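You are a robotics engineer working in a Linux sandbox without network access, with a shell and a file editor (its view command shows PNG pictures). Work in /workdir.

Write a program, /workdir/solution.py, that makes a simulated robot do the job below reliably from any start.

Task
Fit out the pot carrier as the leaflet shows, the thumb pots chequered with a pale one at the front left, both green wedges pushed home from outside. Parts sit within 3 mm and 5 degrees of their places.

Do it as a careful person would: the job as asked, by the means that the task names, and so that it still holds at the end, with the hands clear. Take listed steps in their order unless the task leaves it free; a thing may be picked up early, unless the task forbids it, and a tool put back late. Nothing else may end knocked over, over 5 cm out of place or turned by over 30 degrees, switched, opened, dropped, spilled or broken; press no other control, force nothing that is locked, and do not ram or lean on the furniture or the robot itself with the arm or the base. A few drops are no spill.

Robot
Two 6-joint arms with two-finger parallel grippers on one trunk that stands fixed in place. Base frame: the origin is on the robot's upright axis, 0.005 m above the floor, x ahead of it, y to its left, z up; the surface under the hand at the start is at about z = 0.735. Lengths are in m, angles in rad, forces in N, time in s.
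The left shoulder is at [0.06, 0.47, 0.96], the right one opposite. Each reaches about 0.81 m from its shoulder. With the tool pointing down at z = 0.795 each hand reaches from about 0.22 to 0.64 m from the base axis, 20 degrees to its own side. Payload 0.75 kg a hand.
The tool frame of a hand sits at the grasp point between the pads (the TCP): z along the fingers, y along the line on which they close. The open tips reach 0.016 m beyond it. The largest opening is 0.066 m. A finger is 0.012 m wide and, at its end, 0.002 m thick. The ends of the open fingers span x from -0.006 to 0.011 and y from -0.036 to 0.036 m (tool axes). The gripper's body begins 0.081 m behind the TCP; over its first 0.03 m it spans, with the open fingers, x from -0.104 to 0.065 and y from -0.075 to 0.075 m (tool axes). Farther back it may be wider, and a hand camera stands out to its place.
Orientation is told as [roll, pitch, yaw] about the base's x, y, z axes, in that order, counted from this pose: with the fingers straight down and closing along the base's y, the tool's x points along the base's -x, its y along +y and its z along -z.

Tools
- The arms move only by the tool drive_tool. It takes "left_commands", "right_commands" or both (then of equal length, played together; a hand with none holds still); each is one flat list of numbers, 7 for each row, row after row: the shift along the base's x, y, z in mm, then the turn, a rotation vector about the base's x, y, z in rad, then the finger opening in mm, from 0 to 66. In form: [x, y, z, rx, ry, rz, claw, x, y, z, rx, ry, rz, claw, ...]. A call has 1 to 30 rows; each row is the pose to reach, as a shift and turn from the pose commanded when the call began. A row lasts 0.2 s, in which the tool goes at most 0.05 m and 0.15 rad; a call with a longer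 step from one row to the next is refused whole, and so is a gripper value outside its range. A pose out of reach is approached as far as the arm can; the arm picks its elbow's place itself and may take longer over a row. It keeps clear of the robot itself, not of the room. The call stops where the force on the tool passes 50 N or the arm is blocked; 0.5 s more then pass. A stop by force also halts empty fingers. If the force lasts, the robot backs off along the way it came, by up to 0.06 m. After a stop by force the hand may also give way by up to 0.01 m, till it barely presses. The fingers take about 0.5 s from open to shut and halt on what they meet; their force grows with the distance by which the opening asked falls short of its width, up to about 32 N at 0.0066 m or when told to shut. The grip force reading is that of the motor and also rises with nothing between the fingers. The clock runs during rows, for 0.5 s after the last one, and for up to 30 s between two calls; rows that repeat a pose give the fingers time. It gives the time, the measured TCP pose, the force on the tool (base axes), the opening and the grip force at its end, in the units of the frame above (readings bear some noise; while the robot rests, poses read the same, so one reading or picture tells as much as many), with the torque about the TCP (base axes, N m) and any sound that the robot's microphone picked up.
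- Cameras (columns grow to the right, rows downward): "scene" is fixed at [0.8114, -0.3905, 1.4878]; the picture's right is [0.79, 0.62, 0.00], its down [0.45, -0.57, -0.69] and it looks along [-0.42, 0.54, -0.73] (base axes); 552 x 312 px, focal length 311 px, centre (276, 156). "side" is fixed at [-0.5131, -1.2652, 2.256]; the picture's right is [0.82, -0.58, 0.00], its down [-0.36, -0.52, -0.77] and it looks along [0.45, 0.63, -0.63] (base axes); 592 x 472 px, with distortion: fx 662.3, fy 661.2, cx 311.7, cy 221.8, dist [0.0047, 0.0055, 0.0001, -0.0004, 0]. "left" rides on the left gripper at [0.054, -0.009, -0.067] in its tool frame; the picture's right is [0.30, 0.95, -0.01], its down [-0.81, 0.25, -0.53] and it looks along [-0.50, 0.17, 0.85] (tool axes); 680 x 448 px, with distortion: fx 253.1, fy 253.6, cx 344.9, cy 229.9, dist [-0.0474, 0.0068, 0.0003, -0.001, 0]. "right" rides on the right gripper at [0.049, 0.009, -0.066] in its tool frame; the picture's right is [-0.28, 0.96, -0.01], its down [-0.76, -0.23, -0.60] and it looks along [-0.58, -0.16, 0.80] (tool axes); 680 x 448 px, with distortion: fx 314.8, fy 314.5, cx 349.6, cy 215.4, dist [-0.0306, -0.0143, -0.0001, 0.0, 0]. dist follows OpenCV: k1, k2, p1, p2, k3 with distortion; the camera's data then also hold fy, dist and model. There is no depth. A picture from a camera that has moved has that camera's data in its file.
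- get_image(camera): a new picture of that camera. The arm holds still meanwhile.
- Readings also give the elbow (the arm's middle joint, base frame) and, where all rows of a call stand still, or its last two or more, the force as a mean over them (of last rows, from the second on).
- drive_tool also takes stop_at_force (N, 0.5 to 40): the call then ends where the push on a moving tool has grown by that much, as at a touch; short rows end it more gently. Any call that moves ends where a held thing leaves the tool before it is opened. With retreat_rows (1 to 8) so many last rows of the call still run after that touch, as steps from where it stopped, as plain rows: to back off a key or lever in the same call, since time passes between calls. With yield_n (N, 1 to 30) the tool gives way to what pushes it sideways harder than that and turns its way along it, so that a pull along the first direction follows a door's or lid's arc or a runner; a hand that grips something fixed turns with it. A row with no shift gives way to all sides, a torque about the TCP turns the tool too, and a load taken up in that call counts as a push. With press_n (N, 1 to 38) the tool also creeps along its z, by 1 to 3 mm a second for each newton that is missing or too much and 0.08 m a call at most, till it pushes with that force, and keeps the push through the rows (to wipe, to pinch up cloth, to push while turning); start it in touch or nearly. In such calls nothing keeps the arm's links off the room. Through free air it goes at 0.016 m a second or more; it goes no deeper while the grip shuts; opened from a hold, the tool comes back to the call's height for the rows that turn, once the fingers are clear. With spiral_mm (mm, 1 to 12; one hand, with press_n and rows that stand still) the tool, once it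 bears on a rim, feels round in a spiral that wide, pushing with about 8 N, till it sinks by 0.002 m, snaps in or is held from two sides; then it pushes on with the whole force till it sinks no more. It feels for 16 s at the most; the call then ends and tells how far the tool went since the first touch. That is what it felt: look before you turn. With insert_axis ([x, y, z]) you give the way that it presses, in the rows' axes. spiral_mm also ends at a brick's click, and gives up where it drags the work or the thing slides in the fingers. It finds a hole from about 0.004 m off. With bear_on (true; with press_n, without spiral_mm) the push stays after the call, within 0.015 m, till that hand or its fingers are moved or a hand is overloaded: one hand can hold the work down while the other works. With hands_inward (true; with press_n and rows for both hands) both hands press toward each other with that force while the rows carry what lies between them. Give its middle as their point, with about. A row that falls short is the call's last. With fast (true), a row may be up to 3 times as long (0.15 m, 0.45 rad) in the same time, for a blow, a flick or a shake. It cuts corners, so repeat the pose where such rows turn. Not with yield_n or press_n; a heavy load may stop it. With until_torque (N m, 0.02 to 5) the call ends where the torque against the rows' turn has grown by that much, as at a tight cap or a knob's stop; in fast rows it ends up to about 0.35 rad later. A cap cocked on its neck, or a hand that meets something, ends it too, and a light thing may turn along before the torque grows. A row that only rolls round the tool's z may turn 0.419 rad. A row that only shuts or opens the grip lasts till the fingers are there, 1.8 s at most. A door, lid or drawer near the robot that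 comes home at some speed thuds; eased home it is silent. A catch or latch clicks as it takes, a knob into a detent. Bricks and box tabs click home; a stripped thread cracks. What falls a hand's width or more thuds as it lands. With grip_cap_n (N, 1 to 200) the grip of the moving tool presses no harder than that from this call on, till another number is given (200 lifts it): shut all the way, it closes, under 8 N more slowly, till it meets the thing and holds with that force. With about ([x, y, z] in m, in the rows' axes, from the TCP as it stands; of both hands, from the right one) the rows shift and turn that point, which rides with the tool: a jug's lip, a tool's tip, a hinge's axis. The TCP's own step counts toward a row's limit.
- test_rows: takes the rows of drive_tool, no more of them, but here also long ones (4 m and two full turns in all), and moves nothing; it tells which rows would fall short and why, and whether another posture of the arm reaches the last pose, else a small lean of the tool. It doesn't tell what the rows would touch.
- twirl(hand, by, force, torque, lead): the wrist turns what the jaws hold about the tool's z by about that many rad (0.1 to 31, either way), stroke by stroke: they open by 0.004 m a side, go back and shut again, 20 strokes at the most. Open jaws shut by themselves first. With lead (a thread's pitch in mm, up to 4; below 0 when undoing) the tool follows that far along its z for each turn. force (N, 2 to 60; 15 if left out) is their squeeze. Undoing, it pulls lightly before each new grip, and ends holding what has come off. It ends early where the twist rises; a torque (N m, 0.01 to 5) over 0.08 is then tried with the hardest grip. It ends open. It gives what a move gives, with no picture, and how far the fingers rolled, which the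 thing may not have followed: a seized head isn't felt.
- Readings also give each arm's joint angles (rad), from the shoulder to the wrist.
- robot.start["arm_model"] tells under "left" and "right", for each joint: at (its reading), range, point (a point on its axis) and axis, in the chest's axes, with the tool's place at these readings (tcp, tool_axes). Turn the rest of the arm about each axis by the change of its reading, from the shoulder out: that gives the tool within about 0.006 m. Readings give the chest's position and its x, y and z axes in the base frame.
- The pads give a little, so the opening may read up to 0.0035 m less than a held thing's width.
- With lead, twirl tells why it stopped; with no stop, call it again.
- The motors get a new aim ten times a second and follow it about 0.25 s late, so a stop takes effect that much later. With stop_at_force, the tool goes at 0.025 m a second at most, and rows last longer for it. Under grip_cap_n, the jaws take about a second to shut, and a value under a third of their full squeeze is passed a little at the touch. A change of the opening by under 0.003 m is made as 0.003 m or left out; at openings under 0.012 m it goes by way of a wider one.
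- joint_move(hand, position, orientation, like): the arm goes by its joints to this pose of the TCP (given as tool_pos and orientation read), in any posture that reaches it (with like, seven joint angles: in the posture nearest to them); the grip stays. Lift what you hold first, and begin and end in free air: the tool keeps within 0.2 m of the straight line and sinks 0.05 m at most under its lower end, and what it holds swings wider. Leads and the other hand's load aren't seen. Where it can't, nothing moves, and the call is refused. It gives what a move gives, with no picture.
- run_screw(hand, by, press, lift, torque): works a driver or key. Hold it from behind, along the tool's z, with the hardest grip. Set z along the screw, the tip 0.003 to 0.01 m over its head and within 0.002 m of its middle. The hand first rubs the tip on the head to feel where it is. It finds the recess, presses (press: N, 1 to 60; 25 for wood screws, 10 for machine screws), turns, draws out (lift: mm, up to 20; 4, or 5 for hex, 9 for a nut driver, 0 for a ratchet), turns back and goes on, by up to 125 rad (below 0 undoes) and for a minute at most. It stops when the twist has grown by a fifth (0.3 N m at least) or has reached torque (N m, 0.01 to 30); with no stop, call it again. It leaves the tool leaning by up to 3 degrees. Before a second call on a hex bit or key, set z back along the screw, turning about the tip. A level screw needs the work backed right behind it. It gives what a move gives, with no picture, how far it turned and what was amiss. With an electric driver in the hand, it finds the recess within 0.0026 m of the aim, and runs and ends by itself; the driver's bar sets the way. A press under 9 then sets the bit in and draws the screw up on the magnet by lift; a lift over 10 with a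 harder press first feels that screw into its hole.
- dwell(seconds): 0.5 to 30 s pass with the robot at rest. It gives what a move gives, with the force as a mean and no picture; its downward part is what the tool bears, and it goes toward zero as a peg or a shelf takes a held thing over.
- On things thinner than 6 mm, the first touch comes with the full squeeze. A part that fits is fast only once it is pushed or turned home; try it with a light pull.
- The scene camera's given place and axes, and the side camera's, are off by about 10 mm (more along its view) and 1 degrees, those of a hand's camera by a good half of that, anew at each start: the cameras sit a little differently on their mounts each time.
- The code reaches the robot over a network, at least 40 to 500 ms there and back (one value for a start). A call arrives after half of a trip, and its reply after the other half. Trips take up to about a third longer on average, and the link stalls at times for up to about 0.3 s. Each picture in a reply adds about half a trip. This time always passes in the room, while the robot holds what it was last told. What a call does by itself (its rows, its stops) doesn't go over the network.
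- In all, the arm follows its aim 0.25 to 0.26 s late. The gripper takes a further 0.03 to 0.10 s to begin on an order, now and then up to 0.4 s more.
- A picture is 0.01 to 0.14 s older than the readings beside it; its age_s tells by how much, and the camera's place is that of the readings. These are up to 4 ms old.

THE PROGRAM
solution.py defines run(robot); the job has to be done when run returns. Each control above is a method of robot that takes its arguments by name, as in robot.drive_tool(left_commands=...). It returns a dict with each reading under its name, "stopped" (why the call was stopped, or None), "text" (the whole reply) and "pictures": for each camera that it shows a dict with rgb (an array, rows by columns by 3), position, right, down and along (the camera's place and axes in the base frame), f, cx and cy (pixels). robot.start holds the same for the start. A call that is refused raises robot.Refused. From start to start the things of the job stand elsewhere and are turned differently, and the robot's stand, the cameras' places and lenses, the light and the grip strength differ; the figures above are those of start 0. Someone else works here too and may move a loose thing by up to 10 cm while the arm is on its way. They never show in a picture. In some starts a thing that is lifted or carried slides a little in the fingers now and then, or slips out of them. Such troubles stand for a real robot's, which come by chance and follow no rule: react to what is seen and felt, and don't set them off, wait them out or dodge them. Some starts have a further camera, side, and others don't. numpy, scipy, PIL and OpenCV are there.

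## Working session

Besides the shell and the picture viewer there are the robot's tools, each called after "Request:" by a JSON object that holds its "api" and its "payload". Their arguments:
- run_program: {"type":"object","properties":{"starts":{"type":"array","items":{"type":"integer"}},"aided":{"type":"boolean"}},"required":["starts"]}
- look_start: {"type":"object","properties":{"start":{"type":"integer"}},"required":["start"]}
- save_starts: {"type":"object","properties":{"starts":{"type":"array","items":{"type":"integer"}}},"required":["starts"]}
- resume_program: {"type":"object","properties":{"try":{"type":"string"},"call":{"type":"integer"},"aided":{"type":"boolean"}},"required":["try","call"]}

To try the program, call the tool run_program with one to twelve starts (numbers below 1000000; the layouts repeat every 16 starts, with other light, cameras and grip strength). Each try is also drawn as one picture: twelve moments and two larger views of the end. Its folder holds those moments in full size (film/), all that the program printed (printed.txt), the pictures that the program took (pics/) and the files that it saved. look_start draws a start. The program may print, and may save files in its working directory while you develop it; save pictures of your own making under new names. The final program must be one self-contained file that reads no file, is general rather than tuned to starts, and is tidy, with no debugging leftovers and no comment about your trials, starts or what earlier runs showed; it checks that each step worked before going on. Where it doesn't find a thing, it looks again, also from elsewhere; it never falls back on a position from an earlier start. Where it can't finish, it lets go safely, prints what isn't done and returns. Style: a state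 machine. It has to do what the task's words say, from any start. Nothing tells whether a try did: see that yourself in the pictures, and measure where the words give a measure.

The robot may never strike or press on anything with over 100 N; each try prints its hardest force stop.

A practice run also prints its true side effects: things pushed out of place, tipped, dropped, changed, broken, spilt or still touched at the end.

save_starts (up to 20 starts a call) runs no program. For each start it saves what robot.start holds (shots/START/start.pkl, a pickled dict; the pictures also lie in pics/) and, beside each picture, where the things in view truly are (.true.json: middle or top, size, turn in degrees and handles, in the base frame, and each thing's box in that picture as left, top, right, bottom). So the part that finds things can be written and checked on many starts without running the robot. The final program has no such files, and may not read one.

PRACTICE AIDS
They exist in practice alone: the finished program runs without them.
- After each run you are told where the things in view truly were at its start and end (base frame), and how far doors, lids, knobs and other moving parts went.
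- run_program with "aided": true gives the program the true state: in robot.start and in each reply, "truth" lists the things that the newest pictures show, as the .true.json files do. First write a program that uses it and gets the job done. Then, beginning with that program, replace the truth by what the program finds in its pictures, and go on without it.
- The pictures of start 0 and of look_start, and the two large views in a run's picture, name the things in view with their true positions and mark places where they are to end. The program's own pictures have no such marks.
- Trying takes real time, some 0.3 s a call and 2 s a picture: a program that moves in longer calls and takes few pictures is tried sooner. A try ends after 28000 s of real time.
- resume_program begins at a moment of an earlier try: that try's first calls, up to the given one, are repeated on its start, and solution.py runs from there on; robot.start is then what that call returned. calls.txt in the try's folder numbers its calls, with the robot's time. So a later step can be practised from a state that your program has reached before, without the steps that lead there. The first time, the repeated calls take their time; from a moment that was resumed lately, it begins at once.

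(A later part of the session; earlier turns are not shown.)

```bash
cd /workdir && cat src/d_world.py
```

```text
# ---------------------------------------------------------------- what is known of the scene

def doubt(shift, turn):
    """Covariance of a pose from standard deviations in mm and degrees."""
    return np.diag(np.r_[np.ones(3) * shift * MM, np.ones(3) * turn * DEG] ** 2)


def in_own_axes(spread, place):
    """A covariance that is given along the outer axes, told in a pose's own."""
    turn = adjoint(pose(rot=place[:3, :3].T))
    return turn @ spread @ turn.T


class Body:
    """A thing whose pose is kept relative to what it rests on or is held by."""

    def __init__(self, kind, parent, local, slots):
        self.kind, self.parent, self.local, self.slots = kind, parent, local, slots
        self.sightings = self.misses = 0
        self.seen, self.fits = None, []
        self.shades, self.keyhole_vote = [], 0.0

    @property
    def solid(self):
        return SOLIDS[self.kind]

    @property
    def place(self):
        return self.local if self.parent is None else self.parent.place @ self.local

    def motion(self, size):
        """How the body moves in the base frame with each number of the filter's state."""
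        out = np.zeros((6, size)) if self.parent is None else self.parent.motion(size)
        out[:, self.slots] += adjoint(self.place)
        return out

    def correct(self, change):
        self.local = nudged(self.local, change[self.slots])


def told_camera(data):
    u, _, vt = np.linalg.svd(np.array([data["right"], data["down"], data["along"]]).T)
    return pose(data["position"], u @ vt)


class Hand:
    """Where a hand truly is: its readings, put right by the errors found so far."""

    ERRORS = np.r_[0.015, 0.015, 0.015, 0.04, 0.04, 0.04, np.full(7, 0.008),
                   np.full(3, 0.001), 0.003, 0.003]
    DRIFT = doubt(0.7, 0.12)
    NOISE = doubt(0.2, 0.06)

    def __init__(self, start, name, scene):
        self.name, self.chain = name, Chain(start, name)
        self.gap = start[name + "_finger_gap"]
        self.read = read_pose(start, name)
        self.q = self.chain.joints(self.read)
        self.told_mount = inv(self.read) @ told_camera(start["pictures"][name])
        self.lens = Lens(start["pictures"][name])
        self.errors, self.drift, self.noise = np.zeros(len(self.ERRORS)), np.zeros(6), np.zeros(6)
        self.error_slots = scene.grow(np.diag(self.ERRORS ** 2))
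        self.drift_slots, self.noise_slots = scene.grow(self.DRIFT), scene.grow(self.NOISE)
        self.camera = Body("camera", self, self.told_mount, scene.grow(doubt((3.5, 3.5, 6), 0.45)))
        self.table_hue, self.calibrations = None, 0
        self.place = self.true_pose(self.read)

    def _joint_errors(self, q):
        """What each error adds to each joint: an offset, and sag under the links' weight."""
        axes, _, tool = self.chain.links(q)
        upper, fore = np.sin(q[1] + UPPER_BEND), np.sin(q[1] + q[2])
        hand = axes @ np.array([-tool[1, 2], tool[0, 2], 0])
        sag = np.zeros((6, 7))
        sag[1, :3], sag[2, 3:5] = (upper, fore, hand[1]), (fore, hand[2])
        sag[3, 5], sag[4, 6] = hand[3], hand[4]
        return np.c_[np.eye(6), sag]

    def true_pose(self, read):
        q, foot = self.chain.joints(read), pose(self.chain.shoulder)
        bent = self.chain.tool(q + self._joint_errors(q) @ self.errors[:13])
        tool = bent @ inv(self.chain.tool(q)) @ read
        return nudged(nudged(foot, np.r_[self.errors[13:], 0]) @ inv(foot) @ tool,
                      self.drift + self.noise)

    def reading_for(self, place):
        """What the arm reads when the tool truly is at this pose."""
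        read = place
        for _ in range(4):
            read = read @ inv(self.true_pose(read)) @ place
        return read

    def motion(self, size):
        axes, points, _ = self.chain.links(self.q)
        screws = np.c_[np.cross(points, axes), axes].T
        out = np.zeros((6, size))
        out[:, self.error_slots] = np.c_[screws @ self._joint_errors(self.q),
                                         adjoint(pose(self.chain.shoulder))[:, :5]]
        out[:, self.drift_slots] = out[:, self.noise_slots] = adjoint(self.place)
        return out

    def correct(self, change):
        self.errors = self.errors + change[self.error_slots]
        self.drift = self.drift + change[self.drift_slots]
        self.noise = self.noise + change[self.noise_slots]
        self.camera.correct(change)
        self.place = self.true_pose(self.read)

    def shapes(self):
        return self.chain.shapes(self.place, self.gap)


def with_scale(spread, scale_doubt):
    out = np.pad(spread, (0, 1))
    out[6, 6] = scale_doubt ** 2
    return out


MODEL_DOUBT = with_scale(doubt(0.1, 0.04), 0.001)
SETTLING = with_scale(doubt(0.4, 0.3), 0.005)
EDGE_ON = 0.22


def mean_of(fits, value, spare):
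    """The mean over the points of several fits, with some spare points that count nought."""
    return sum(value(fit) * fit.count for fit in fits) / (sum(fit.count for fit in fits) + spare)


def worth(fits):
    return mean_of(fits, lambda fit: fit.share + fit.snug, 10)


class Scene:
    """A Kalman filter over the parts' poses, their common scale and the arms' errors."""

    def __init__(self, start):
        self.spread = np.zeros((0, 0))
        self.scale, self.scale_slot = 0.965, self.grow(np.eye(1) * 0.03 ** 2)
        self.hands = {name: Hand(start, name, self) for name in HANDS}
        self.table = Body("table", None, pose((0, 0, 0.74)), self.grow(doubt((0, 0, 8), 0)))
        self.own_width = self.hands["left"].chain.shoulder[1] + 0.1
        self.ground = Ground(self.own_width)
        self.trunk = Shape(TRUNK, pose(start["chest position"]))
        self.bodies = []
        self.spare_slots = []

    @property
    def table_z(self):
        return self.table.local[2, 3]

    def grow(self, spread):
        old, more = len(self.spread), len(spread)
        self.spread = np.pad(self.spread, (0, more))
        self.spread[old:, old:] = spread
        return slice(old, old + more)

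    def _fade(self, slots, keep, fresh):
        self.spread[slots] *= keep
        self.spread[:, slots] *= keep
        self.spread[slots, slots] += (1 - keep ** 2) * fresh

    def of_kind(self, kind):
        return [b for b in self.bodies if b.kind == kind]

    def held_by(self, hand):
        return next((b for b in self.bodies if b.parent is hand), None)

    def other_hand(self, hand):
        return next(h for h in self.hands.values() if h is not hand)

    def shape(self, body, place=None):
        return Shape(body.solid, body.place if place is None else place, self.scale)

    def shapes(self, but=()):
        return [self.shape(b) for b in self.bodies if b not in but]

    def add(self, kind, place, spread, parent=None):
        slots = self.spare_slots.pop() if self.spare_slots else self.grow(spread)
        self.bodies.append(Body(kind, None, place, slots))
        self.put(self.bodies[-1], parent or self.table, place, spread)
        return self.bodies[-1]

    def remove(self, body):
        if body in self.bodies:
            self.bodies.remove(body)
            self.spare_slots.append(body.slots)

    def put(self, body, parent, place, spread):
        """The body now goes with this parent, at about this pose."""
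        body.parent, body.local, body.misses = parent, inv(parent.place) @ place, 0
        self._fade(body.slots, 0, spread)

    def loosen(self, body, spread):
        self.spread[body.slots, body.slots] += spread

    def turn(self, body, by):
        """Gives a body other axes, where its shape lets it be taken either way."""
        carry = adjoint(inv(by))
        body.local = body.local @ by
        self.spread[body.slots] = carry @ self.spread[body.slots]
        self.spread[:, body.slots] = self.spread[:, body.slots] @ carry.T

    def set_reading(self, hand, read):
        way = offset(hand.read, read)
        gone = np.linalg.norm(way[:3]) / 0.4 + np.linalg.norm(way[3:]) / 1.5
        slow, quick = np.exp(-gone), np.exp(-20 * gone)
        self._fade(hand.drift_slots, slow, hand.DRIFT)
        self._fade(hand.noise_slots, quick, hand.NOISE)
        hand.drift, hand.noise = hand.drift * slow, hand.noise * quick
        hand.read, hand.q = read, hand.chain.joints(read)
        hand.place = hand.true_pose(read)

    def _rows(self, body, other):
        """How the state moves the body, in its own axes, against the other."""
        size = len(self.spread)
        rows = np.zeros((7, size))
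        rows[:6] = adjoint(inv(body.place)) @ (body.motion(size) - other.motion(size))
        rows[6, self.scale_slot] = body.kind in SOLIDS
        return rows

    def doubt_between(self, body, other):
        rows = self._rows(body, other)
        return rows @ self.spread @ rows.T

    def absorb(self, body, camera, fit):
        rows = self._rows(body, camera)
        shared = self.spread @ rows.T
        gain = shared @ np.linalg.inv(np.eye(7) + fit.information @ (rows @ shared + MODEL_DOUBT))
        change = gain @ fit.pull
        self.spread -= gain @ fit.information @ shared.T
        self.spread = (self.spread + self.spread.T) / 2
        self.scale += change[self.scale_slot][0]
        for thing in [self.table, *self.hands.values(), *self.bodies]:
            thing.correct(change)

    def take_in(self, hand, data):
        """Makes a Picture of a camera's data; these also tell where the arm reads itself."""
        self.set_reading(hand, told_camera(data) @ inv(hand.told_mount))
        picture = Picture(data, hand.table_hue)
        picture.hand, picture.read, picture.gap = hand, hand.read, hand.gap
        picture.camera, picture.other_arm = hand.camera.place, self.other_hand(hand).shapes()
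        return picture

    def screens(self, picture, but=()):
        """What may hide things in a picture, in the camera's axes, each with a margin."""
        back = inv(picture.camera)
        fingers = finger_shapes(inv(picture.hand.camera.local), picture.gap)
        arm = zip(picture.other_arm, (1.5 * MM, 1.5 * MM, 4 * MM, 10 * MM))
        return ([(finger, 0.6 * MM) for finger in fingers]
                + [(Shape(s.solid, back @ s.place), margin) for s, margin in arm]
                + [(self.shape(b, back @ b.place), 0.0) for b in self.bodies if b not in but])

    @contextlib.contextmanager
    def looking_back(self):
        """For work on earlier pictures; the hands' readings are put back afterwards."""
        readings = {hand: hand.read for hand in self.hands.values()}
        yield
        for hand, read in readings.items():
            self.set_reading(hand, read)

    def recall(self, picture):
        """Goes back to the posture in which a picture was taken."""
        self.set_reading(picture.hand, picture.read)
        picture.camera = picture.hand.camera.place

    def edge_fit(self, picture, kind, place, but=(), usable=None):
        solid = SOLIDS[kind]
        if kind == "sign" and abs(unit((picture.camera - place)[:3, 3]) @ place[:3, 1]) < EDGE_ON:
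            usable = np.zeros(len(solid.points), bool)
        return EdgeFit(picture, solid, inv(picture.camera) @ place, self.scale,
                       self.screens(picture, but), usable)

    def see_fingers(self, picture):
        """Finds how the camera sits on its hand from the fingers in its picture."""
        hand = picture.hand
        solid = finger_ends(hand.gap)
        fingers = self.add("fingers", hand.place, doubt(0.15, 0.15), hand)
        fit = EdgeFit(picture, solid, inv(hand.camera.local), 1.0,
                      usable=solid.points[:, 2] > solid.low[2] + 0.5 * MM)
        fit.solve(self.doubt_between(fingers, hand.camera))
        if fit.share > 0.45:
            self.absorb(fingers, hand.camera, fit)
        self.remove(fingers)
        picture.camera = hand.camera.place
        return fit

    def _fit(self, picture, body, step=np.zeros(7), more=0.0):
        fit = self.edge_fit(picture, body.kind, nudged(body.place, step[:6]), [body])
        return fit.solve(self.doubt_between(body, picture.hand.camera) + more)

    def _fit_as_moved(self, body, more, least):
        """A fit at another pose that all the pictures bear out clearly better, or None."""
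        best, most = None, worth(body.fits) + 0.04
        for picture in (fit.picture for fit in body.fits):
            moved = self._fit(picture, body, more=more)
            if moved.share > least + 0.08 + 10 / moved.count:
                left = 4 * np.linalg.inv(moved.information + moved.stiffness)
                fits = [moved] + [self._fit(fit.picture, body, moved.step, left)
                                  for fit in body.fits if fit.picture is not picture]
                value = (worth(fits) - 10 / sum(fit.count for fit in fits)
                         - 0.006 * moved.step @ moved.stiffness @ moved.step)
                if value > most:
                    best, most = moved, value
        return best

    def see(self, pictures, body, more=None, least=0.55):
        """Fits a known body: True if it is there, False if not, None if it can't be told.

        With more, a covariance, it is also sought as if it had been moved by about that much.
        """
        body.fits = [fit for fit in (self._fit(p, body) for p in pictures) if fit.count >= 25]
        if not body.fits:
            return None
        fits = body.fits
        if more is not None and min(fit.share for fit in fits) < 0.96:
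            moved = self._fit_as_moved(body, np.pad(more, (0, 1)), least)
            if moved:
                self.loosen(body, more)
                fits[:] = [moved] + [fit for fit in fits if fit.picture is not moved.picture]
        fresh = True
        for k, picture in enumerate([fit.picture for fit in fits]):
            fits[k] = fits[k] if fresh else self._fit(picture, body)
            if fits[k].share > least + 5 / (fits[k].count + 1):
                self.absorb(body, picture.hand.camera, fits[k])
                body.sightings, fresh = body.sightings + 1, False
                for each in pictures:
                    each.camera = each.hand.camera.place
        return bool(not fresh and mean_of(fits, lambda fit: fit.share, 0) > least)

    def study_pot(self, picture, pot):
        """Notes how pale a pot is, and whether it fits better a quarter turn round."""
        as_is, turned = (self.edge_fit(picture, "pot", pot.place @ by, [pot]).solve(SETTLING)
                         for by in (np.eye(4), QUARTER_TURN))
        if as_is.share > 0.6 and as_is.count > 60:
            within = (pot.solid.points - pot.solid.outward * 2 * MM)[as_is.chosen]
            pot.shades.append(picture.paleness(apply(pot.place, within * self.scale)))
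            pot.keyhole_vote += as_is.count * (as_is.snug - turned.snug)
            if pot.keyhole_vote < 0:
                self.turn(pot, QUARTER_TURN)
                pot.keyhole_vote *= -1
```

```bash
cd /workdir && cat src/e_search.py src/e_space.py src/f_arms.py
```

```text
# ---------------------------------------------------------------- finding parts on the table

STUFF = {"carrier": "wood", "handle": "wood", "wedge": "green"}
COUNTS = {"handle": 1, "long divider": 1, "pot": 8, "short divider": 3, "sign": 1, "wedge": 2}
PERIODS = {"pot": np.pi / 2, "wedge": 2 * np.pi}
SLATS = ("long divider", "short divider", "sign")
AT_REST = {kind: doubt((2.5, 2.5, 3), (2, 1.5, 3)) if kind in SLATS
           else doubt((2.5, 2.5, 0.3), (0.3, 0.3, 4)) for kind in SOLIDS}


def covered(picture, shapes):
    """Which pixels these shapes, given in the camera's axes, cover."""
    mask = np.zeros(picture.size[::-1], np.uint8)
    for shape in shapes:
        for piece in shape.solid.pieces:
            points = apply(shape.place, piece * shape.scale)
            points = np.linspace(points[:, None], points, 5).reshape(-1, 3)
            points = points[points[:, 2] > 0.3 * np.linalg.norm(points, axis=1)]
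            if len(points) > 2:
                outline = cv2.convexHull(np.round(picture.project(points)).astype(np.int32))
                cv2.fillConvexPoly(mask, outline, 1)
    return cv2.dilate(mask, np.ones((5, 5))) > 0


class Search:
    """Looks through pictures for a kind of part, at every spot and turn on the table."""

    def __init__(self, scene, pictures, kind, rest, blur):
        self.scene, self.pictures, self.kind, self.blur = scene, pictures, kind, blur
        self.solid, self.cell = SOLIDS[kind], 1.3 * blur * MM
        corners = self.solid.corners @ rest.T * scene.scale
        middle = (corners.min(0) + corners.max(0)) / 2
        self.lying = pose((-middle[0], -middle[1], -corners[:, 2].min()), rest)
        self.radius = np.linalg.norm((corners - middle)[:, :2], axis=1).max()
        self.breadth = np.ptp(corners[:, :2], axis=0).min()
        self._choose_edges()

    def _choose_edges(self):
        """Takes points on the edges that show from most sides, and points just within."""
        solid = self.solid
        eyes = [rot_z(a) @ (0.2, 0, 0.35) for a in np.arange(8) * np.pi / 4 + 0.3]
        lifted = solid.points + solid.outward * 0.1 * MM
        shown = np.mean([solid.hit(eye, lifted) > 1 for eye in apply(inv(self.lying), eyes)], 0)
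        chosen = np.flatnonzero((shown > 0.6) & ~solid.hollow)
        ways = np.abs(solid.along[chosen]).argmax(1)
        chosen = chosen[np.argsort(solid.rank[chosen] * np.bincount(ways)[ways] ** 0.3)[:240]]
        chosen = np.random.default_rng(0).permutation(chosen)[:60]
        points = solid.points[chosen] * self.scene.scale
        self.points = apply(self.lying, points)
        self.ahead = apply(self.lying, points + solid.along[chosen] * MM)
        self.within = apply(self.lying, points - solid.outward[chosen] * 2.7 * MM)[:24]

    def _filled(self, spots, height):
        """Whether the pictures leave room for the part's colour at this height over each spot."""
        points = np.dstack([spots, np.full(spots.shape[:2], self.scene.table_z + height)])
        votes = np.zeros(spots.shape[:2])
        for picture in self.pictures:
            pixels = picture.pixels(points)
            stuff = cv2.dilate(picture.stuff[STUFF.get(self.kind, "any")], np.ones((5, 5)))
            vote = np.where(picture.explained, 0, 3 * stuff - 2).astype(np.float32)
            near = np.linalg.norm(points - picture.camera[:3, 3], axis=2) < 0.6
            votes += picture.sample(vote, pixels) * picture.inside(pixels) * near
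        on_table = self.scene.ground.in_the_open(spots, 0.025 + self.breadth / 2)
        return np.where(on_table, np.sign(np.round(votes)), -1)

    def _roomy_places(self, period):
        """Rows of x, y and turn at which the part would lie within its colour."""
        spots = np.stack(np.mgrid[0.15:0.85:self.cell, -0.42:0.72:self.cell], -1)
        levels, level_of = np.unique(np.round(self.within[:, 2] / 0.006), return_inverse=True)
        rim = int(self.radius / self.cell) + 2
        filled = np.array([np.pad(self._filled(spots, self.within[level_of == k, 2].mean()), rim)
                           for k in range(len(levels))], np.int8)
        rows, columns = spots.shape[:2]
        places, fills = [], []
        for yaw in np.arange(0, period, min(1.2 * self.cell / self.radius, 0.14)):
            cells = np.round((self.within @ rot_z(yaw).T)[:, :2] / self.cell).astype(int) + rim
            fill = sum(filled[k, i:i + rows, j:j + columns] for k, (i, j) in zip(level_of, cells))
            roomy = fill > 0.55 * len(cells)
            places.append(np.c_[spots[roomy], np.full(roomy.sum(), yaw)])
            fills.append(fill[roomy])
        return np.concatenate(places)[np.argsort(-np.concatenate(fills), kind="stable")[:150000]]

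    def _edge_scores(self, places, count):
        turns = Rotation.from_rotvec(places[:, 2:] * UP).as_matrix().transpose(0, 2, 1)
        feet = np.c_[places[:, :2], np.full(len(places), self.scene.table_z)]
        total, weight = np.zeros(len(places)), np.zeros(len(places))
        for picture in self.pictures:
            near = (picture.inside(picture.pixels(feet), -20)
                    & (np.linalg.norm(feet - picture.camera[:3, 3], axis=1) < 0.55))
            axes = (turns[near] @ picture.camera[:3, :3]).astype(np.float32)
            origins = apply(inv(picture.camera), feet[near]).astype(np.float32)[:, None]
            pixels, ahead = (picture.project(p[:count].astype(np.float32) @ axes + origins)
                             for p in (self.points, self.ahead))
            column, row = np.clip(pixels + 0.5, 0, picture.size - 1).astype(int).transpose(2, 0, 1)
            shown = picture.inside(pixels) & ~picture.explained[row, column]
            bins = bin_of((ahead - pixels)[..., ::-1] * (-1, 1))
            total[near] += (picture.edge_maps(self.blur / 2)[bins, row, column] * shown).sum(1)
            weight[near] += shown.sum(1)
        return total / (weight + 0.6 * count)

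    def best(self, number, period):
        """The likeliest poses, no two of them alike."""
        places = self._roomy_places(period)
        for count, kept in ((16, 6000), (60, 2000)):
            if len(places):
                scores = self._edge_scores(places, count)
                places = places[np.argsort(-scores)[:min(kept, (scores > 0.1).sum())]]
        found = []
        while len(places) and len(found) < number:
            x, y, yaw = places[0]
            found.append(flat_pose(x, y, self.scene.table_z, yaw) @ self.lying)
            apart = (np.hypot(places[:, 0] - x, places[:, 1] - y)
                     + self.radius * np.abs(wrap(places[:, 2] - yaw, period)))
            places = places[apart > 5 * self.cell]
        return found


def explain(scene, picture):
    picture.explained = covered(picture, [shape for shape, _ in scene.screens(picture)])


def find_carrier(scene, pictures):
    """Finds the carrier picture by picture, as the arms' errors aren't known yet."""
    spread, found = with_scale(doubt((8, 8, 10), 2.3), 0.02), []
    on_holder = SOLIDS["carrier"].points[:, 1] < -68 * MM
    front = np.zeros(3)
    for picture in pictures:
        explain(scene, picture)
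        for place in Search(scene, [picture], "carrier", np.eye(3), 6).best(3, np.pi):
            fit = scene.edge_fit(picture, "carrier", place).solve(spread)
            if fit.share > 0.72 and fit.count > 250:
                place = nudged(place, fit.step[:6])
                found.append((fit.share, picture, place))
                for way in (place, place @ HALF_TURN):
                    holder = scene.edge_fit(picture, "carrier", way, usable=on_holder)
                    front -= way[:3, 1] * holder.count * (holder.solve(SETTLING).share - 0.5)
                break
    if not found:
        return None
    found.sort(key=lambda f: -f[0])
    place = found[0][2] @ (HALF_TURN if found[0][2][:3, 1] @ front > 0 else np.eye(4))
    carrier = scene.add("carrier", flat_pose(*place[:2, 3], scene.table_z, yaw_of(place)),
                        doubt((25, 25, 0.05), (0.02, 0.02, 5)))
    surest = [picture for _, picture, _ in found]
    for picture in surest + [p for p in pictures if p not in surest]:
        scene.recall(picture)
        picture.hand.calibrations += bool(scene.see([picture], carrier, least=0.7))
    return carrier


def support(scene, pictures, kind, place):
    """The share of a supposed part's edges that the three best pictures of it show."""
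    spread = in_own_axes(doubt((2, 2, 1.5), (0.7, 0.7, 2)), place)
    near = sorted(pictures, key=lambda p: np.linalg.norm((p.camera - place)[:3, 3]))
    fits = [scene.edge_fit(p, kind, place) for p in near if p.inside(p.pixels(place[:3, 3]), -60)]
    fits = [f.solve(with_scale(spread, 0.003)) for f in sorted(fits, key=lambda f: -f.count)[:3]]
    return mean_of(fits, lambda fit: fit.share, 12)


def is_vacant(scene, kind, place):
    shape = Shape(SOLIDS[kind], place, scene.scale)
    core = apply(place, (shape.solid.points - shape.solid.outward * 2.4 * MM)[::7] * scene.scale)
    return (all(np.mean(other.solid.depth(other.own(core)) > 0) < 0.1 for other in scene.shapes())
            and all(np.linalg.norm(scene.shape(twin).middle - shape.middle) > 0.016
                    for twin in scene.of_kind(kind)))


def find_parts(scene, pictures, kind, number, rests):
    """Adds up to that many parts of a kind, lying in one of the given ways, and returns them."""
    for picture in pictures:
        scene.recall(picture)
        explain(scene, picture)
    places = [place for rest, period in rests
              for place in Search(scene, pictures, kind, rest, 2.4).best(5 + 3 * number, period)]
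    if kind == "pot":
        places += [place @ QUARTER_TURN for place in places]
    shares = [support(scene, pictures, kind, place) for place in places]
    found = []
    for k in np.argsort(shares)[::-1]:
        if shares[k] > 0.58 and len(found) < number and is_vacant(scene, kind, places[k]):
            found.append(scene.add(kind, places[k], in_own_axes(AT_REST[kind], places[k])))
    for picture in pictures:
        scene.recall(picture)
        for body in found:
            if scene.see([picture], body, least=0.65) and kind == "pot":
                scene.study_pot(picture, body)
    return found


# ---------------------------------------------------------------- free space and viewpoints

class Ground:
    """How high something may stand on each spot, judging by where bare table was seen."""

    CELL, CORNER = 0.01, np.array([0.0, -0.6])
    LEVELS = (0.23, 0.17, 0.12, 0.08, 0.05, 0.025, 0.0)

    def __init__(self, own_width):
        self.wall = np.array([0, 1, 0, -own_width])
        self.spots = np.stack(np.mgrid[:100, :150], -1) * self.CELL + self.CORNER
        own_room = (self.spots[..., 0] < 0.27) & (np.abs(self.spots[..., 1]) < own_width)
        self.height = np.where(own_room, 0.06, 0.26)
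        self.seen_past = np.zeros(own_room.shape, bool)

    def take_in(self, picture, table_z):
        bare = cv2.erode(picture.table, np.ones((3, 3)))
        for level in self.LEVELS:
            points = np.dstack([self.spots, np.full(self.height.shape, table_z + level)])
            pixels = picture.pixels(points)
            near = np.linalg.norm(points - picture.camera[:3, 3], axis=2) < 0.7
            free = near & picture.inside(pixels) & (picture.sample(bare, pixels) > 0.7)
            self.height[free] = np.minimum(self.height[free], level)
            self.seen_past |= free & (level < 0.1)

    def cells(self, points):
        cells = np.round((points[..., :2] - self.CORNER) / self.CELL).astype(int)
        cells = np.clip(cells, 0, np.array(self.height.shape) - 1)
        return cells[..., 0], cells[..., 1]

    def table_top(self):
        """The cells within the outline of all the bare table that was seen."""
        bare = cv2.morphologyEx(np.uint8(self.height == 0), cv2.MORPH_OPEN, np.ones((3, 3)))
        return cv2.fillConvexPoly(bare, cv2.convexHull(cv2.findNonZero(bare)), 1) > 0

    def in_the_open(self, spots, margin):
        """Whether each spot is on the table, with bare table showing close by."""
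        near = ndimage.distance_transform_edt(~self.seen_past) * self.CELL <= margin
        return (near & ndimage.binary_dilation(self.table_top()))[self.cells(spots)]

    def find_wall(self):
        """Takes the table's left edge for the foot of a wall."""
        top = self.table_top()
        ends = [row[inside][-1] for row, inside in zip(self.spots, top) if inside.sum() > 30]
        ends = np.float32([end for end in ends if 0.25 < end[0] < 0.65])
        dx, dy, x, y = cv2.fitLine(ends, cv2.DIST_L1, 0, 0.001, 0.001).ravel()
        normal = np.array([-dy, dx, 0]) * np.sign(dx)
        if normal[1] > 0.97:
            self.wall = np.r_[normal, -normal @ (x, y, 0) - self.CELL / 2]

    def under(self, shape):
        cells = np.int32(np.c_[self.cells(shape.corners())][:, ::-1])
        mask = np.zeros(self.height.shape, np.uint8)
        return cv2.fillConvexPoly(mask, cv2.convexHull(cells), 1) > 0

    def account_for(self, shape):
        """Where a known thing stands, nothing unseen does."""
        under = ndimage.binary_dilation(self.under(shape), iterations=2)
        self.height[under] = np.minimum(self.height[under], 0.02)
        self.seen_past |= under

    def risk(self, shape, table_z):
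        """The share of a shape that lies where something unseen may stand."""
        points = shape.outline()
        return np.mean(points[:, 2] - table_z < self.height[self.cells(points)])


def room_for(scene, shapes, others, most):
    """How far these shapes stay from the others, the table, the wall and the robot's trunk."""
    corners, wall = np.concatenate([shape.corners() for shape in shapes]), scene.ground.wall
    most = min(most, corners[:, 2].min() - scene.table_z, -(corners @ wall[:3]).max() - wall[3])
    return clearance(shapes, others + [scene.trunk], most)


def cheapest(options, further_cost):
    """The best of (cost, option) pairs, where the rest of the cost is slow to work out."""
    best, least = None, np.inf
    for cost, option in sorted(options, key=lambda pair: pair[0]):
        if cost >= least:
            break
        cost += further_cost(option)
        if cost < least:
            best, least = option, cost
    return least, best


SIGHT_LINE = 20 * DEG


def viewpoint(scene, arm, points, distance, slant, but=(), keep_off=(), unlike=(), floor=0.0,
              facing=None):
    """A tool pose from which the hand's camera sees the points, from a new side if it can."""
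    hand, middle, mount = arm.hand, points.mean(0), arm.hand.camera.local
    bearing = np.arctan2(*(middle - hand.chain.shoulder)[1::-1])
    options = []
    for turn, tip, roll, far in itertools.product(np.arange(-100, 101, 20), np.arange(0, 71, 14),
                                                  (-25, 0, 25), (1, 1.3, 1.7)):
        rot = (rot_z(bearing + turn * DEG) @ rot_x(roll * DEG)
               @ rot_y(SIGHT_LINE - tip * DEG) @ DOWN)
        sight = rot @ rot_y(-SIGHT_LINE)[:, 2]
        tool = pose(middle - sight * distance * far - rot @ mount[:3, 3], rot)
        cost = hand.chain.strain(tool)
        if cost < np.inf and tool[2, 3] > scene.table_z + floor:
            cost += ((np.arccos(-sight[2]) / DEG - slant) / 25) ** 2 + abs(roll) / 80
            cost += 4 * (far - 1) + 0.2 * np.linalg.norm(hand.chain.joints(tool) - hand.q)
            cost += sum(2.5 * np.exp(-(np.linalg.norm(sight - unit(middle - eye)) / 0.45) ** 2)
                        for eye in unlike)
            if facing is not None:
                cost += (max(0, 0.6 - abs(sight @ facing)) / 0.2) ** 2
            options.append((cost, tool))
    things, screens = scene.shapes([scene.held_by(hand)]), scene.shapes(but)
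    other = scene.other_hand(hand).shapes() + list(keep_off)

    def further_cost(tool):
        shapes, camera = arm.shapes(tool), tool @ mount
        if room_for(scene, shapes, things, 0.03) < 0.03 or clearance(shapes, other, 0.045) < 0.045:
            return np.inf
        hidden = ~hand.lens.inside(hand.lens.project(apply(inv(camera), points)), 12)
        for shape in shapes[:2] + shapes[4:] + screens + (list(keep_off) or other)[:4]:
            hidden |= shape.hides(camera[:3, 3], points)
        return 10 * hidden.mean() + 30 * scene.ground.risk(shapes[2], scene.table_z)

    return cheapest(options, further_cost)[1]


# ---------------------------------------------------------------- moving the arms

OPEN = 0.066
OVER_ALL = 0.18
MOST_LAG = np.array([0.04, 0.06, 0.06, 0.2, 0.08, 0.2])


class Trouble(Exception):
    """A step didn't work out."""


class Arm:
    """Drives one hand. Poses are true ones, unless they are called readings or aims."""

    def __init__(self, robot, scene, hand):
        self.robot, self.scene, self.hand, self.chain = robot, scene, hand, hand.chain
        self.aim, self.claw, self.lag = hand.read, OPEN, np.zeros(6)
        self.rest = pose(self.chain.shoulder * (1, 0.85, 1) + (0.24, 0, 0.08), DOWN)

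    def send(self, aims, **options):
        """Plays the aims row by row; False if the arm was stopped."""
        for first in range(0, len(aims), 30):
            batch = aims[first:first + 30]
            rows = [[*(aim[:3, 3] - self.aim[:3, 3]) / MM,
                     *rot_log(aim[:3, :3] @ self.aim[:3, :3].T), self.claw / MM] for aim in batch]
            options[self.hand.name + "_commands"] = np.ravel(rows).tolist()
            reply = self.robot.drive_tool(**options)
            for name, hand in self.scene.hands.items():
                hand.gap = reply[name + "_finger_gap"]
                self.scene.set_reading(hand, read_pose(reply, name))
            fell_short = reply["stopped"] or "out of reach" in reply["text"]
            self.aim = self.hand.read if fell_short else batch[-1]
            if reply["stopped"]:
                return False
        return True

    def rows_through(self, aims):
        """The aims, with more put between them where a step is too long for one row."""
        rows = []
        for a, b in zip([self.aim] + aims, aims):
            way = offset(a, b)
            count = int(max(np.linalg.norm(way[:3]) / 0.048, np.linalg.norm(way[3:]) / 0.145)) + 1
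            rows += [between(a, b, (k + 1) / count) for k in range(count)]
        return rows

    def play(self, q):
        """How far each joint's aim must lead it before friction lets it move."""
        reach = np.hypot(*(self.chain.tool(q)[:2, 3] - self.chain.shoulder[:2]))
        return np.array([2.3, 1 + 27 * reach, 4, 1.2, 2, 2]) / 1000

    def follow(self, readings, touching=False, **options):
        """Goes through the readings, with each joint's aim led by its play and its lag."""
        path = np.array([self.hand.q] + [self.chain.joints(r) for r in readings])
        steps = np.diff(path, axis=0)
        pushes = np.clip(np.r_[steps[:1], steps] / 0.002, -1, 1)
        aims = [self.chain.drawn_in(self.chain.tool(q + self.lag + self.play(q) * push), 0.603)
                for q, push in zip(path, pushes)]
        if not self.send(self.rows_through(aims), **options):
            return False
        if not touching:
            gain = 0.8 if np.abs(steps).sum() > 0.3 else 0.4
            self.lag = np.clip(self.lag + gain * (path[-1] - self.hand.q), -MOST_LAG, MOST_LAG)
        return True

    def glide(self, goal, step=0.012, **options):
        """Goes straight to a pose."""
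        return self.follow(self.line(self.hand.place, goal, step) or [self.hand.read], **options)

    def shapes(self, tool):
        held = self.scene.held_by(self.hand)
        load = [self.scene.shape(held, tool @ held.local)] if held else []
        return self.chain.shapes(tool, max(self.hand.gap, self.claw)) + load

    def _way_to(self, goal):
        """Readings along the lowest way that is free: up, across by the joints, and down."""
        scene, hand, chain = self.scene, self.hand, self.chain
        things, arm = scene.shapes([scene.held_by(hand)]), scene.other_hand(hand).shapes()
        ends = [hand.place, goal]

        def room(tool):
            shapes = self.shapes(tool)
            return min(room_for(scene, shapes, things, 0.03), clearance(shapes, arm, 0.045) / 1.5)

        def wanted(tool):
            ways = [np.linalg.norm((tool - end)[:2, 3]) + 0.1 * np.linalg.norm(offset(tool, end)[3:])
                    for end in ends]
            return min(0.028, *(0.7 * r - 0.002 + 0.3 * way for r, way in zip(rooms, ways)))

        rooms = [room(end) for end in ends]
        far = np.linalg.norm((goal - hand.place)[:2, 3]) > 0.07
        least = max(self.above(end)[2, 3] for end in ends) if far else min(goal[2, 3], hand.place[2, 3])
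        pulls = [(self.rest - end)[:3, 3] * (0.4, 0.4, 0) for end in ends]
        for drawn, height in itertools.product(((0, 0), (1, 0), (0, 1), (1, 1)),
                                               least + np.array([0, 0.03, 0.06, 0.11, 0.17, 0.24])):
            tops = [shifted(end, UP * max(0, height - end[2, 3]) + pull * share)
                    for end, pull, share in zip(ends, pulls, drawn)]
            a, b = (chain.joints(chain.drawn_in(hand.reading_for(top), 0.595)) for top in tops)
            count = int(np.abs((b - a) * (2, 2, 2, 1, 1, 1)).max() / 0.12) + 1
            way = (self.line(ends[0], tops[0], 0.03)
                   + [chain.tool(q) for q in np.linspace(a, b, count + 1)[1:]]
                   + self.line(tops[1], ends[1], 0.03))
            if all(room(tool) >= wanted(tool) for tool in map(hand.true_pose, way)):
                return way
        return None

    def line(self, start, goal, step):
        way = offset(start, goal)
        count = int(np.ceil((np.linalg.norm(way[:3]) + 0.15 * np.linalg.norm(way[3:])) / step - 1e-6))
        return [self.chain.drawn_in(self.hand.reading_for(between(start, goal, (k + 1) / count)))
                for k in range(count)]

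    def travel(self, goal):
        """Goes through free air; False if no way is free."""
        way = self._way_to(goal)
        if way and not self.follow(way):
            raise Trouble(f"the {self.hand.name} arm was stopped on its way")
        return way is not None

    def reach(self, goal):
        if not self.travel(goal):
            raise Trouble(f"the {self.hand.name} arm has no free way")

    def above(self, tool):
        """The pose over this one at which the hand and its load are higher than any part."""
        lowest = min(shape.corners()[:, 2].min() for shape in self.shapes(tool))
        lift = max(0, self.scene.table_z + OVER_ALL - lowest)
        return self.chain.drawn_in(shifted(tool, UP * lift), 0.585)

    def rise(self):
        top = self.above(self.hand.place)
        if top[2, 3] > self.hand.place[2, 3] + 0.015:
            self.glide(top, 0.03)

    def go_above(self, goal):
        self.reach(self.above(goal))

    def park(self):
        if np.linalg.norm(offset(self.hand.place, self.rest)) > 0.1:
            self.reach(self.rest)

    def open_aloft(self, opening):
        """Has the fingers go to this opening during the next move, once they are in free air."""
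        if opening > self.claw:
            self.rise()
        self.claw = opening

    def set_claw(self, opening):
        self.claw = opening
        self.send([self.aim] * 4)

    def snap(self):
        name = self.hand.name
        return self.scene.take_in(self.hand, self.robot.get_image(camera=name)["pictures"][name])
```

```bash
cd /workdir && cat src/g_plan.py src/h_eyes.py
```

```text
# ---------------------------------------------------------------- seats, grips and plans

class Seat:
    """Where a part is to be set down: its pose on a parent, and the way in.

    The part comes from the direction `way`. Its gates are the distances from home, in mm of the
    drawings, at which it has to enter a narrow opening.
    """

    def __init__(self, name, kind, parent, home, gates=(), way=UP, pale=None):
        self.name, self.kind, self.parent, self.home = name, kind, parent, home
        self.gates, self.own_way, self.pale = np.array(gates) * MM, np.array(way, float), pale
        self.entry = max(self.gates, default=(RIM - FLOOR) * MM * (parent.kind == "carrier"))
        self.tight = len(gates) > 0
        self.part, self.tries = None, 0

    @property
    def way(self):
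        return self.parent.place[:3, :3] @ self.own_way

    def places(self, scale):
        """All the poses in which the part looks as it should."""
        homes = [self.home @ twin for twin in twins(self.kind)]
        return [self.parent.place @ pose(home[:3, 3] * scale, home[:3, :3]) for home in homes]

    def nearest(self, place, scale):
        return max(self.places(scale), key=lambda home: np.trace((inv(home) @ place)[:3, :3]))


@functools.lru_cache(None)
def twins(kind):
    """The turns that leave a part as it looks."""
    rolled = pose(UP * SOLIDS[kind].high[2], rot_x(np.pi))
    others = {"wedge": [rolled], "handle": [HALF_TURN, rolled, HALF_TURN @ rolled]}
    return [np.eye(4)] + others.get(kind, [HALF_TURN])


def leaflet_steps(carrier):
    """The carrier's seats in the leaflet's order."""
    def seat(name, kind, x, y, z, yaw, *gates, **more):
        return Seat(name, kind, carrier, flat_pose(x * MM, y * MM, z * MM, yaw), gates, **more)

    seats = [seat("long divider", "long divider", 0, 0, FLOOR, 0, RIM - FLOOR)]
    for name, x in (("middle", 0), ("left", -PITCH), ("right", PITCH)):
        seats.append(seat(name + " short divider", "short divider", x, 0, FLOOR, np.pi / 2,
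                          RIM - FLOOR, NOTCH))
    seats.append(seat("sign", "sign", 0, SIGN_SLOT, SIGN_FOOT, 0, RIM - SIGN_FOOT))
    for pale, column in itertools.product((True, False), range(4)):
        front = (column % 2 == 0) == pale
        name = f"{'pale' if pale else 'dark'} pot {column + 1} at the {'front' if front else 'back'}"
        seats.append(seat(name, "pot", (column - 1.5) * PITCH, PITCH / (-2 if front else 2), FLOOR,
                          0, pale=pale))
    seats.append(seat("handle", "handle", 0, 0, SHOULDER_TOP, 0, TENON_TOP - 1 - SHOULDER_TOP))
    for name, side in (("left", -1), ("right", 1)):
        seats.append(seat(name + " wedge", "wedge", side * (POST_OUT + WEDGE_NECK), 0,
                          SHOULDER_TOP + HANDLE_THICK, np.pi * (side > 0), 27.1, way=(side, 0, 0)))
    return seats


PINCH = np.array([TIP_MIDDLE, 0, TIP - 4]) * MM


class Grip:
    """A way to hold a part. The finger ends reach down to `foot` and close along `across`."""

    def __init__(self, foot, down, across, tilt, width, cost):
        self.width, self.cost = width, cost + (tilt / (50 * DEG)) ** 2
        self.point = foot - down * (4 * np.cos(tilt) + 5.3 * abs(np.sin(tilt))) * MM
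        along = rot_exp(across * tilt) @ down
        rot = np.array([np.cross(across, along), across, along]).T
        self.local = pose(self.point - rot @ PINCH, rot)
        self.give = np.cross(down, across) if width < 0.01 else down

    def slack(self, angle):
        """The tool's pose where the closing fingers have yet to turn the part by this angle."""
        return pose(self.point, rot_exp(self.give * angle)) @ pose(-self.point) @ self.local


def grips_for(kind, scale):
    x_axis, y_axis = np.eye(3)[:2]
    sites = {
        "long divider": [((x, 0, 15), y_axis, 7.8, (x / 45) ** 2)
                         for x in (-80, -42, -20, 20, 42, 80)],
        "short divider": [((x, 0, 15), y_axis, 7.8, (x / 45) ** 2)
                          for x in (-42, -31, -22, 0, 22, 31, 42)],
        "sign": [((x, 0, SIGN_HIGH - 12.5), y_axis, 3.9, (x / 20) ** 2) for x in (-14, 0, 14)],
        "pot": [((0, 0, POT_RIM - 13), x_axis, 40, 0), ((0, 0, POT_RIM - 13), y_axis, 42, 0)],
        "handle": [((x, 0, 1.5), y_axis, 33.8, (x / 22) ** 2) for x in (-40, -18, 0, 18, 40)],
        "wedge": [((-15, 0, 1.2), y_axis, 19.6, 0)],
    }[kind]
    return [Grip(np.array(foot) * MM * scale, -UP, across * flip, tilt * DEG, width * MM * scale, cost)
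            for foot, across, width, cost in sites
            for flip in (1, -1) for tilt in range(-60, 61, 10)]


class Move:
    """One hand takes a part with a grip and sets it into a seat."""

    def __init__(self, hand, part, grip, slack, opening, seat, twin):
        self.hand, self.part, self.grip, self.slack = hand, part, grip, slack
        self.opening, self.seat, self.twin = opening, seat, twin


def rise_of(tool):
    """The steepest way up that stays in the plane between the fingers."""
    return unit(UP - tool[:3, 1] * tool[2, 1])


class Planner:
    """Weighs grips by the arm's posture and by the room that the hand has."""

    LET_GO = 0.011

    def __init__(self, scene, part):
        self.scene, self.part = scene, part
        self.others = scene.shapes([part])
        self.grips = grips_for(part.kind, scene.scale)

    def crowding(self, hand, tool, gap, place):
        scene, own = self.scene, [self.scene.shape(self.part, place)]
        shapes = hand.chain.shapes(tool, gap)
        body = room_for(scene, shapes[2:], self.others + own, 0.025)
        if body < 0.005 or clearance(shapes[:2], own, 0.003) < 0.003:
            return np.inf
        fingers = clearance(shapes[:2], self.others, 0.007)
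        if fingers < 0.0005 or min(s.corners()[:, 2].min() for s in shapes[:2]) < scene.table_z:
            return np.inf
        return (((0.025 - body) / 0.01) ** 2 + ((0.007 - fingers) / 0.004) ** 2
                + 30 * scene.ground.risk(shapes[2], scene.table_z))

    @staticmethod
    def strain(hand, tool, way):
        return max(hand.chain.strain(tool), hand.chain.strain(shifted(tool, way)))

    def pick(self, hand, grip, place, slacks=(0,)):
        """The cost of taking the part from a pose, with the best slack and opening."""
        options = []
        for slack in np.array(slacks) * DEG:
            tool = place @ grip.slack(slack)
            cost = self.strain(hand, tool, UP * 0.03) + abs(slack) / (6 * DEG)
            options += [(cost + extra, (slack, min(OPEN, grip.width + 2 * margin)))
                        for margin, extra in ((0.013, 0), (0.009, 0.2), (0.0055, 0.8))]
        return cheapest(options, lambda o: self.crowding(hand, place @ grip.slack(o[0]), o[1], place))

    def put(self, hand, grip, seat):
        """The cost of setting the part into a seat, and which way round that is best done."""
        places = seat.places(self.scene.scale)
        options = [(self.strain(hand, place @ grip.local, seat.way * (seat.entry + 0.012)), k)
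                   for k, place in enumerate(places)]
        return cheapest(options, lambda k: self.crowding(hand, places[k] @ grip.local,
                                                         grip.width + self.LET_GO, places[k]))

    def picks(self):
        """Cost, slack and opening for each hand and grip that can take the part where it is."""
        loose = self.scene.shape(self.part).corners()[:, 2].min() < self.scene.table_z + 2.3 * MM
        slacks = (0, -10, 10, -20, 20, -28, 28, -36, 36) if loose else (0, -7, 7)
        found = {(hand, grip): self.pick(hand, grip, self.part.place, slacks)
                 for hand in self.scene.hands.values() for grip in self.grips}
        return {key: value for key, value in found.items() if value[0] < np.inf}

    def direct(self, seat):
        """The cost of the best single move into the seat, and that move."""
        put = functools.lru_cache(None)(lambda key: self.put(*key, seat))
        options = [(cost + key[1].cost, key) for key, (cost, _) in self.picks.items()]
        cost, key = cheapest(options, lambda key: 1.5 * put(key)[0])
        if key is None:
            return np.inf, None
        return cost, Move(key[0], self.part, key[1], *self.picks[key][1], seat, put(key)[1])

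    def free_places(self):
        """Poses at which the part may stand on bare table, well apart from the rest."""
        scene, ground = self.scene, self.scene.ground
        free = ground.table_top() & (ground.height == 0)
        for shape in self.others:
            free &= ~ground.under(shape)
        room = ndimage.distance_transform_edt(free) * ground.CELL
        outline = self.part.solid.outline * scene.scale
        places = [flat_pose(x, y, scene.table_z, yaw)
                  for x, y in ground.spots[::3, ::3][room[::3, ::3] > 0.035]
                  for yaw in np.arange(0, 2 * np.pi, np.pi / 6)]
        return [p for p in places if room[ground.cells(apply(p, outline))].min() > 0.024]

    def by_way_of_table(self, seat):
        """The cost of the best pair of moves with a stop on the table, and the first of them."""
        def few(costs):
            ranked = sorted((key for key in costs if costs[key] < np.inf), key=costs.get)
            return {key: costs[key] for key in ranked[:5]}

        firsts = few({key: cost + key[1].cost for key, (cost, _) in self.picks.items()})
        seconds = few({(hand, grip): 1.5 * self.put(hand, grip, seat)[0] + grip.cost
                       for hand in self.scene.hands.values() for grip in self.grips})
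        options = []
        for place in self.free_places() if firsts and seconds else []:
            a, b = (min(((cost + hand.chain.strain(shifted(place @ grip.local, UP * 0.02)), hand, grip)
                         for (hand, grip), cost in keys.items()), key=lambda option: option[0])
                    for keys in (firsts, seconds))
            options.append((a[0] + b[0] + 2 * np.linalg.norm((place - self.part.place)[:3, 3]),
                            (place, a[1:], b[1:])))
        cost, best = cheapest(options, lambda o: sum(
            self.crowding(hand, o[0] @ grip.local, min(OPEN, grip.width + 0.02), o[0])
            for hand, grip in o[1:]))
        if best is None:
            return np.inf, None
        place, key, _ = best
        local = inv(self.scene.table.place) @ place
        stop = Seat("table", self.part.kind, self.scene.table,
                    pose(local[:3, 3] / self.scene.scale, local[:3, :3]))
        return cost + 3, Move(key[0], self.part, key[1], *self.picks[key][1], stop, 0)


def plan_move(scene, parts, seat):
    """The next move that brings one of these parts toward the seat, or None."""
    planners = [Planner(scene, part) for part in parts]
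    plans = [planner.direct(seat) for planner in planners]
    if min(cost for cost, _ in plans) > 7:
        easiest = min(planners, key=lambda p: min((c for c, _ in p.picks.values()), default=np.inf))
        plans.append(easiest.by_way_of_table(seat))
    return min(plans, key=lambda plan: plan[0])


# ---------------------------------------------------------------- looking

def about_pinch(part, spread):
    """A covariance that is given at the finger ends, told in the held part's own axes."""
    carry = adjoint(inv(part.local) @ pose(PINCH))
    return carry @ spread @ carry.T


SEATED_PLAY = {"long divider": doubt((0.7, 0.4, 1.5), (0.5, 0.7, 0.2)),
               "short divider": doubt((0.7, 0.4, 1.5), (0.5, 1.3, 0.4)),
               "sign": doubt((0.7, 0.4, 2), (0.7, 1, 0.7)),
               "pot": doubt((3, 3, 0.7), (0.7, 0.7, 4)),
               "handle": doubt((0.7, 0.7, 1.5), (1.5, 0.6, 0.2)),
               "wedge": doubt((3, 0.7, 1), (2, 2, 3))}


def jolt(body):
    """How far a body may have moved since it was last seen, given what holds it."""
    if isinstance(body.parent, Hand):
        return about_pinch(body, doubt((3, 0.05, 3), (0.1, 4, 0.1)) if body.kind in SLATS
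                           else doubt((3, 0.3, 3), (2, 4, 2)))
    if body.kind == "carrier":
        return doubt((3, 3, 0.05), (0.02, 0.02, 1.2))
    if body.parent.kind != "table":
        return SEATED_PLAY[body.kind]
    return in_own_axes(doubt((5, 5, 0.3), (0.5, 0.5, min(8, 0.25 / body.solid.radius))), body.place)


class Eyes:
    """Takes the hand cameras to where they can see, and keeps the scene up to date."""

    SPOTS = {"left": ((0.33, 0.18), (0.5, 0.1), (0.58, 0.25), (0.66, 0.44), (0.5, 0.5), (0.31, 0.48)),
             "right": ((0.33, -0.12), (0.55, -0.12), (0.52, 0.12), (0.35, 0.1))}

    def __init__(self, scene, arms):
        self.scene, self.arms = scene, arms
        self.random = np.random.default_rng(0)

    def look(self, hand, *focus, wide=False, second=None):
        """Takes a picture and fits the bodies in focus; if wide, all the others nearby too.

        A second hand adds its picture of the same moment.
        """
        scene, pictures = self.scene, [self.arms[h].snap() for h in (hand, second) if h]
        bases = [body.parent for body in focus if body.parent in scene.bodies]
        focus = list(dict.fromkeys([*bases, *focus]))
        near = [body for body in scene.bodies if wide and body not in focus
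                and np.linalg.norm((body.place - pictures[0].camera)[:3, 3]) < 0.42]
        for body in sorted(focus + near, key=lambda body: body.kind != "carrier"):
            body.seen = scene.see(pictures, body, jolt(body) if body in focus else None)
            if body.seen is False:
                body.seen = scene.see(pictures, body, jolt(body) * (6 if body in focus else 1))
            if body.seen:
                body.misses = 0
            elif sum(fit.count for fit in body.fits) > 80:
                body.misses += 1
        if wide:
            self.map_ground(pictures)
        return pictures[0]

    def map_ground(self, pictures):
        for picture in pictures:
            self.scene.ground.take_in(picture, self.scene.table_z)
        for body in self.scene.bodies:
            if not isinstance(body.parent, Hand):
                self.scene.ground.account_for(self.scene.shape(body))

    def go_see(self, hand, points, distance, slant, **wishes):
        """Takes a hand to a viewpoint; False if there is none within its reach."""
        arm = self.arms[hand]
        if not self.scene.held_by(hand):
            arm.open_aloft(OPEN)
        tool = viewpoint(self.scene, arm, points, distance, slant, **wishes)
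        return tool is not None and arm.travel(tool)

    def make_room(self, hand):
        """Sends the other hand out of the way."""
        self.arms[self.scene.other_hand(hand)].park()

    def scan(self, hand, spots):
        """Pictures of the table round each spot, from changing sides."""
        pictures, sides = [], []
        self.make_room(hand)
        for x, y in spots:
            middle = np.array([x, y, self.scene.table_z + 0.02])
            points = middle + np.array(list(itertools.product((-0.07, 0, 0.07), (-0.1, 0, 0.1), (0,))))
            if self.go_see(hand, points, 0.33, 25, floor=0.23, unlike=[middle + s for s in sides[-2:]]):
                pictures.append(self.look(hand, wide=True))
                sides.append(pictures[-1].camera[:3, 3] - middle)
        return pictures

    def scan_table(self, scatter=0.0):
        return [picture for name, spots in self.SPOTS.items() for picture in self.scan(
            self.scene.hands[name], self.random.normal(spots, scatter))]

    def scan_round(self, point):
        hand = min(self.arms, key=lambda h: np.linalg.norm(h.chain.shoulder - point))
        turn = self.random.uniform(0, 2 * np.pi)
        return self.scan(hand, [(point + rot_z(turn + k * np.pi / 2)[:, 0] * 0.06)[:2]
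                                for k in range(4)])

    def settle(self, pictures):
        """Maps the ground anew from pictures that were taken before the arms' errors were known."""
        scene = self.scene
        scene.ground = Ground(scene.own_width)
        with scene.looking_back():
            for picture in pictures:
                scene.recall(picture)
        self.map_ground(pictures)
        scene.ground.find_wall()

    def find_missing(self, pictures):
        """Searches the pictures for all the parts that aren't known."""
        scene = self.scene
        with scene.looking_back():
            for kind, count in COUNTS.items():
                if kind == "sign" and not scene.of_kind("stand"):
                    for stand in find_parts(scene, pictures, "sign in stand", 1, [(np.eye(3), np.pi)]):
                        stand.kind = "stand"
                        scene.add(kind, shifted(stand.place, UP * STAND_FLOOR * MM),
                                  doubt((0.7, 0.4, 0.4), (1.5, 0.3, 0.5)), stand)
                missing = count - len(scene.of_kind(kind))
                if missing:
                    find_parts(scene, pictures, kind, missing, [(np.eye(3), PERIODS.get(kind, np.pi))])
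        self.map_ground([])

    def go_see_part(self, hand, part, place, distance, slant, **wishes):
        outline = self.scene.shape(part, place).outline()
        outline = outline[outline[:, 2] >= np.median(outline[:, 2])]
        return self.go_see(hand, outline[::max(1, len(outline) // 24)], distance, slant, but=[part],
                           facing=place[:3, 1] if part.kind in SLATS else None, **wishes)

    def inspect(self, hand, part, views):
        """Looks at a part from that many sides; whether it showed."""
        eyes, shown = [], 0
        for _ in range(views + 1):
            distance = 0.15 + 0.6 * part.solid.radius
            if shown < views and self.go_see_part(hand, part, part.place, distance, 35, unlike=eyes):
                picture = self.look(hand, part, wide=True)
                eyes.append(picture.camera[:3, 3])
                shown += bool(part.seen)
        return shown > 0
```

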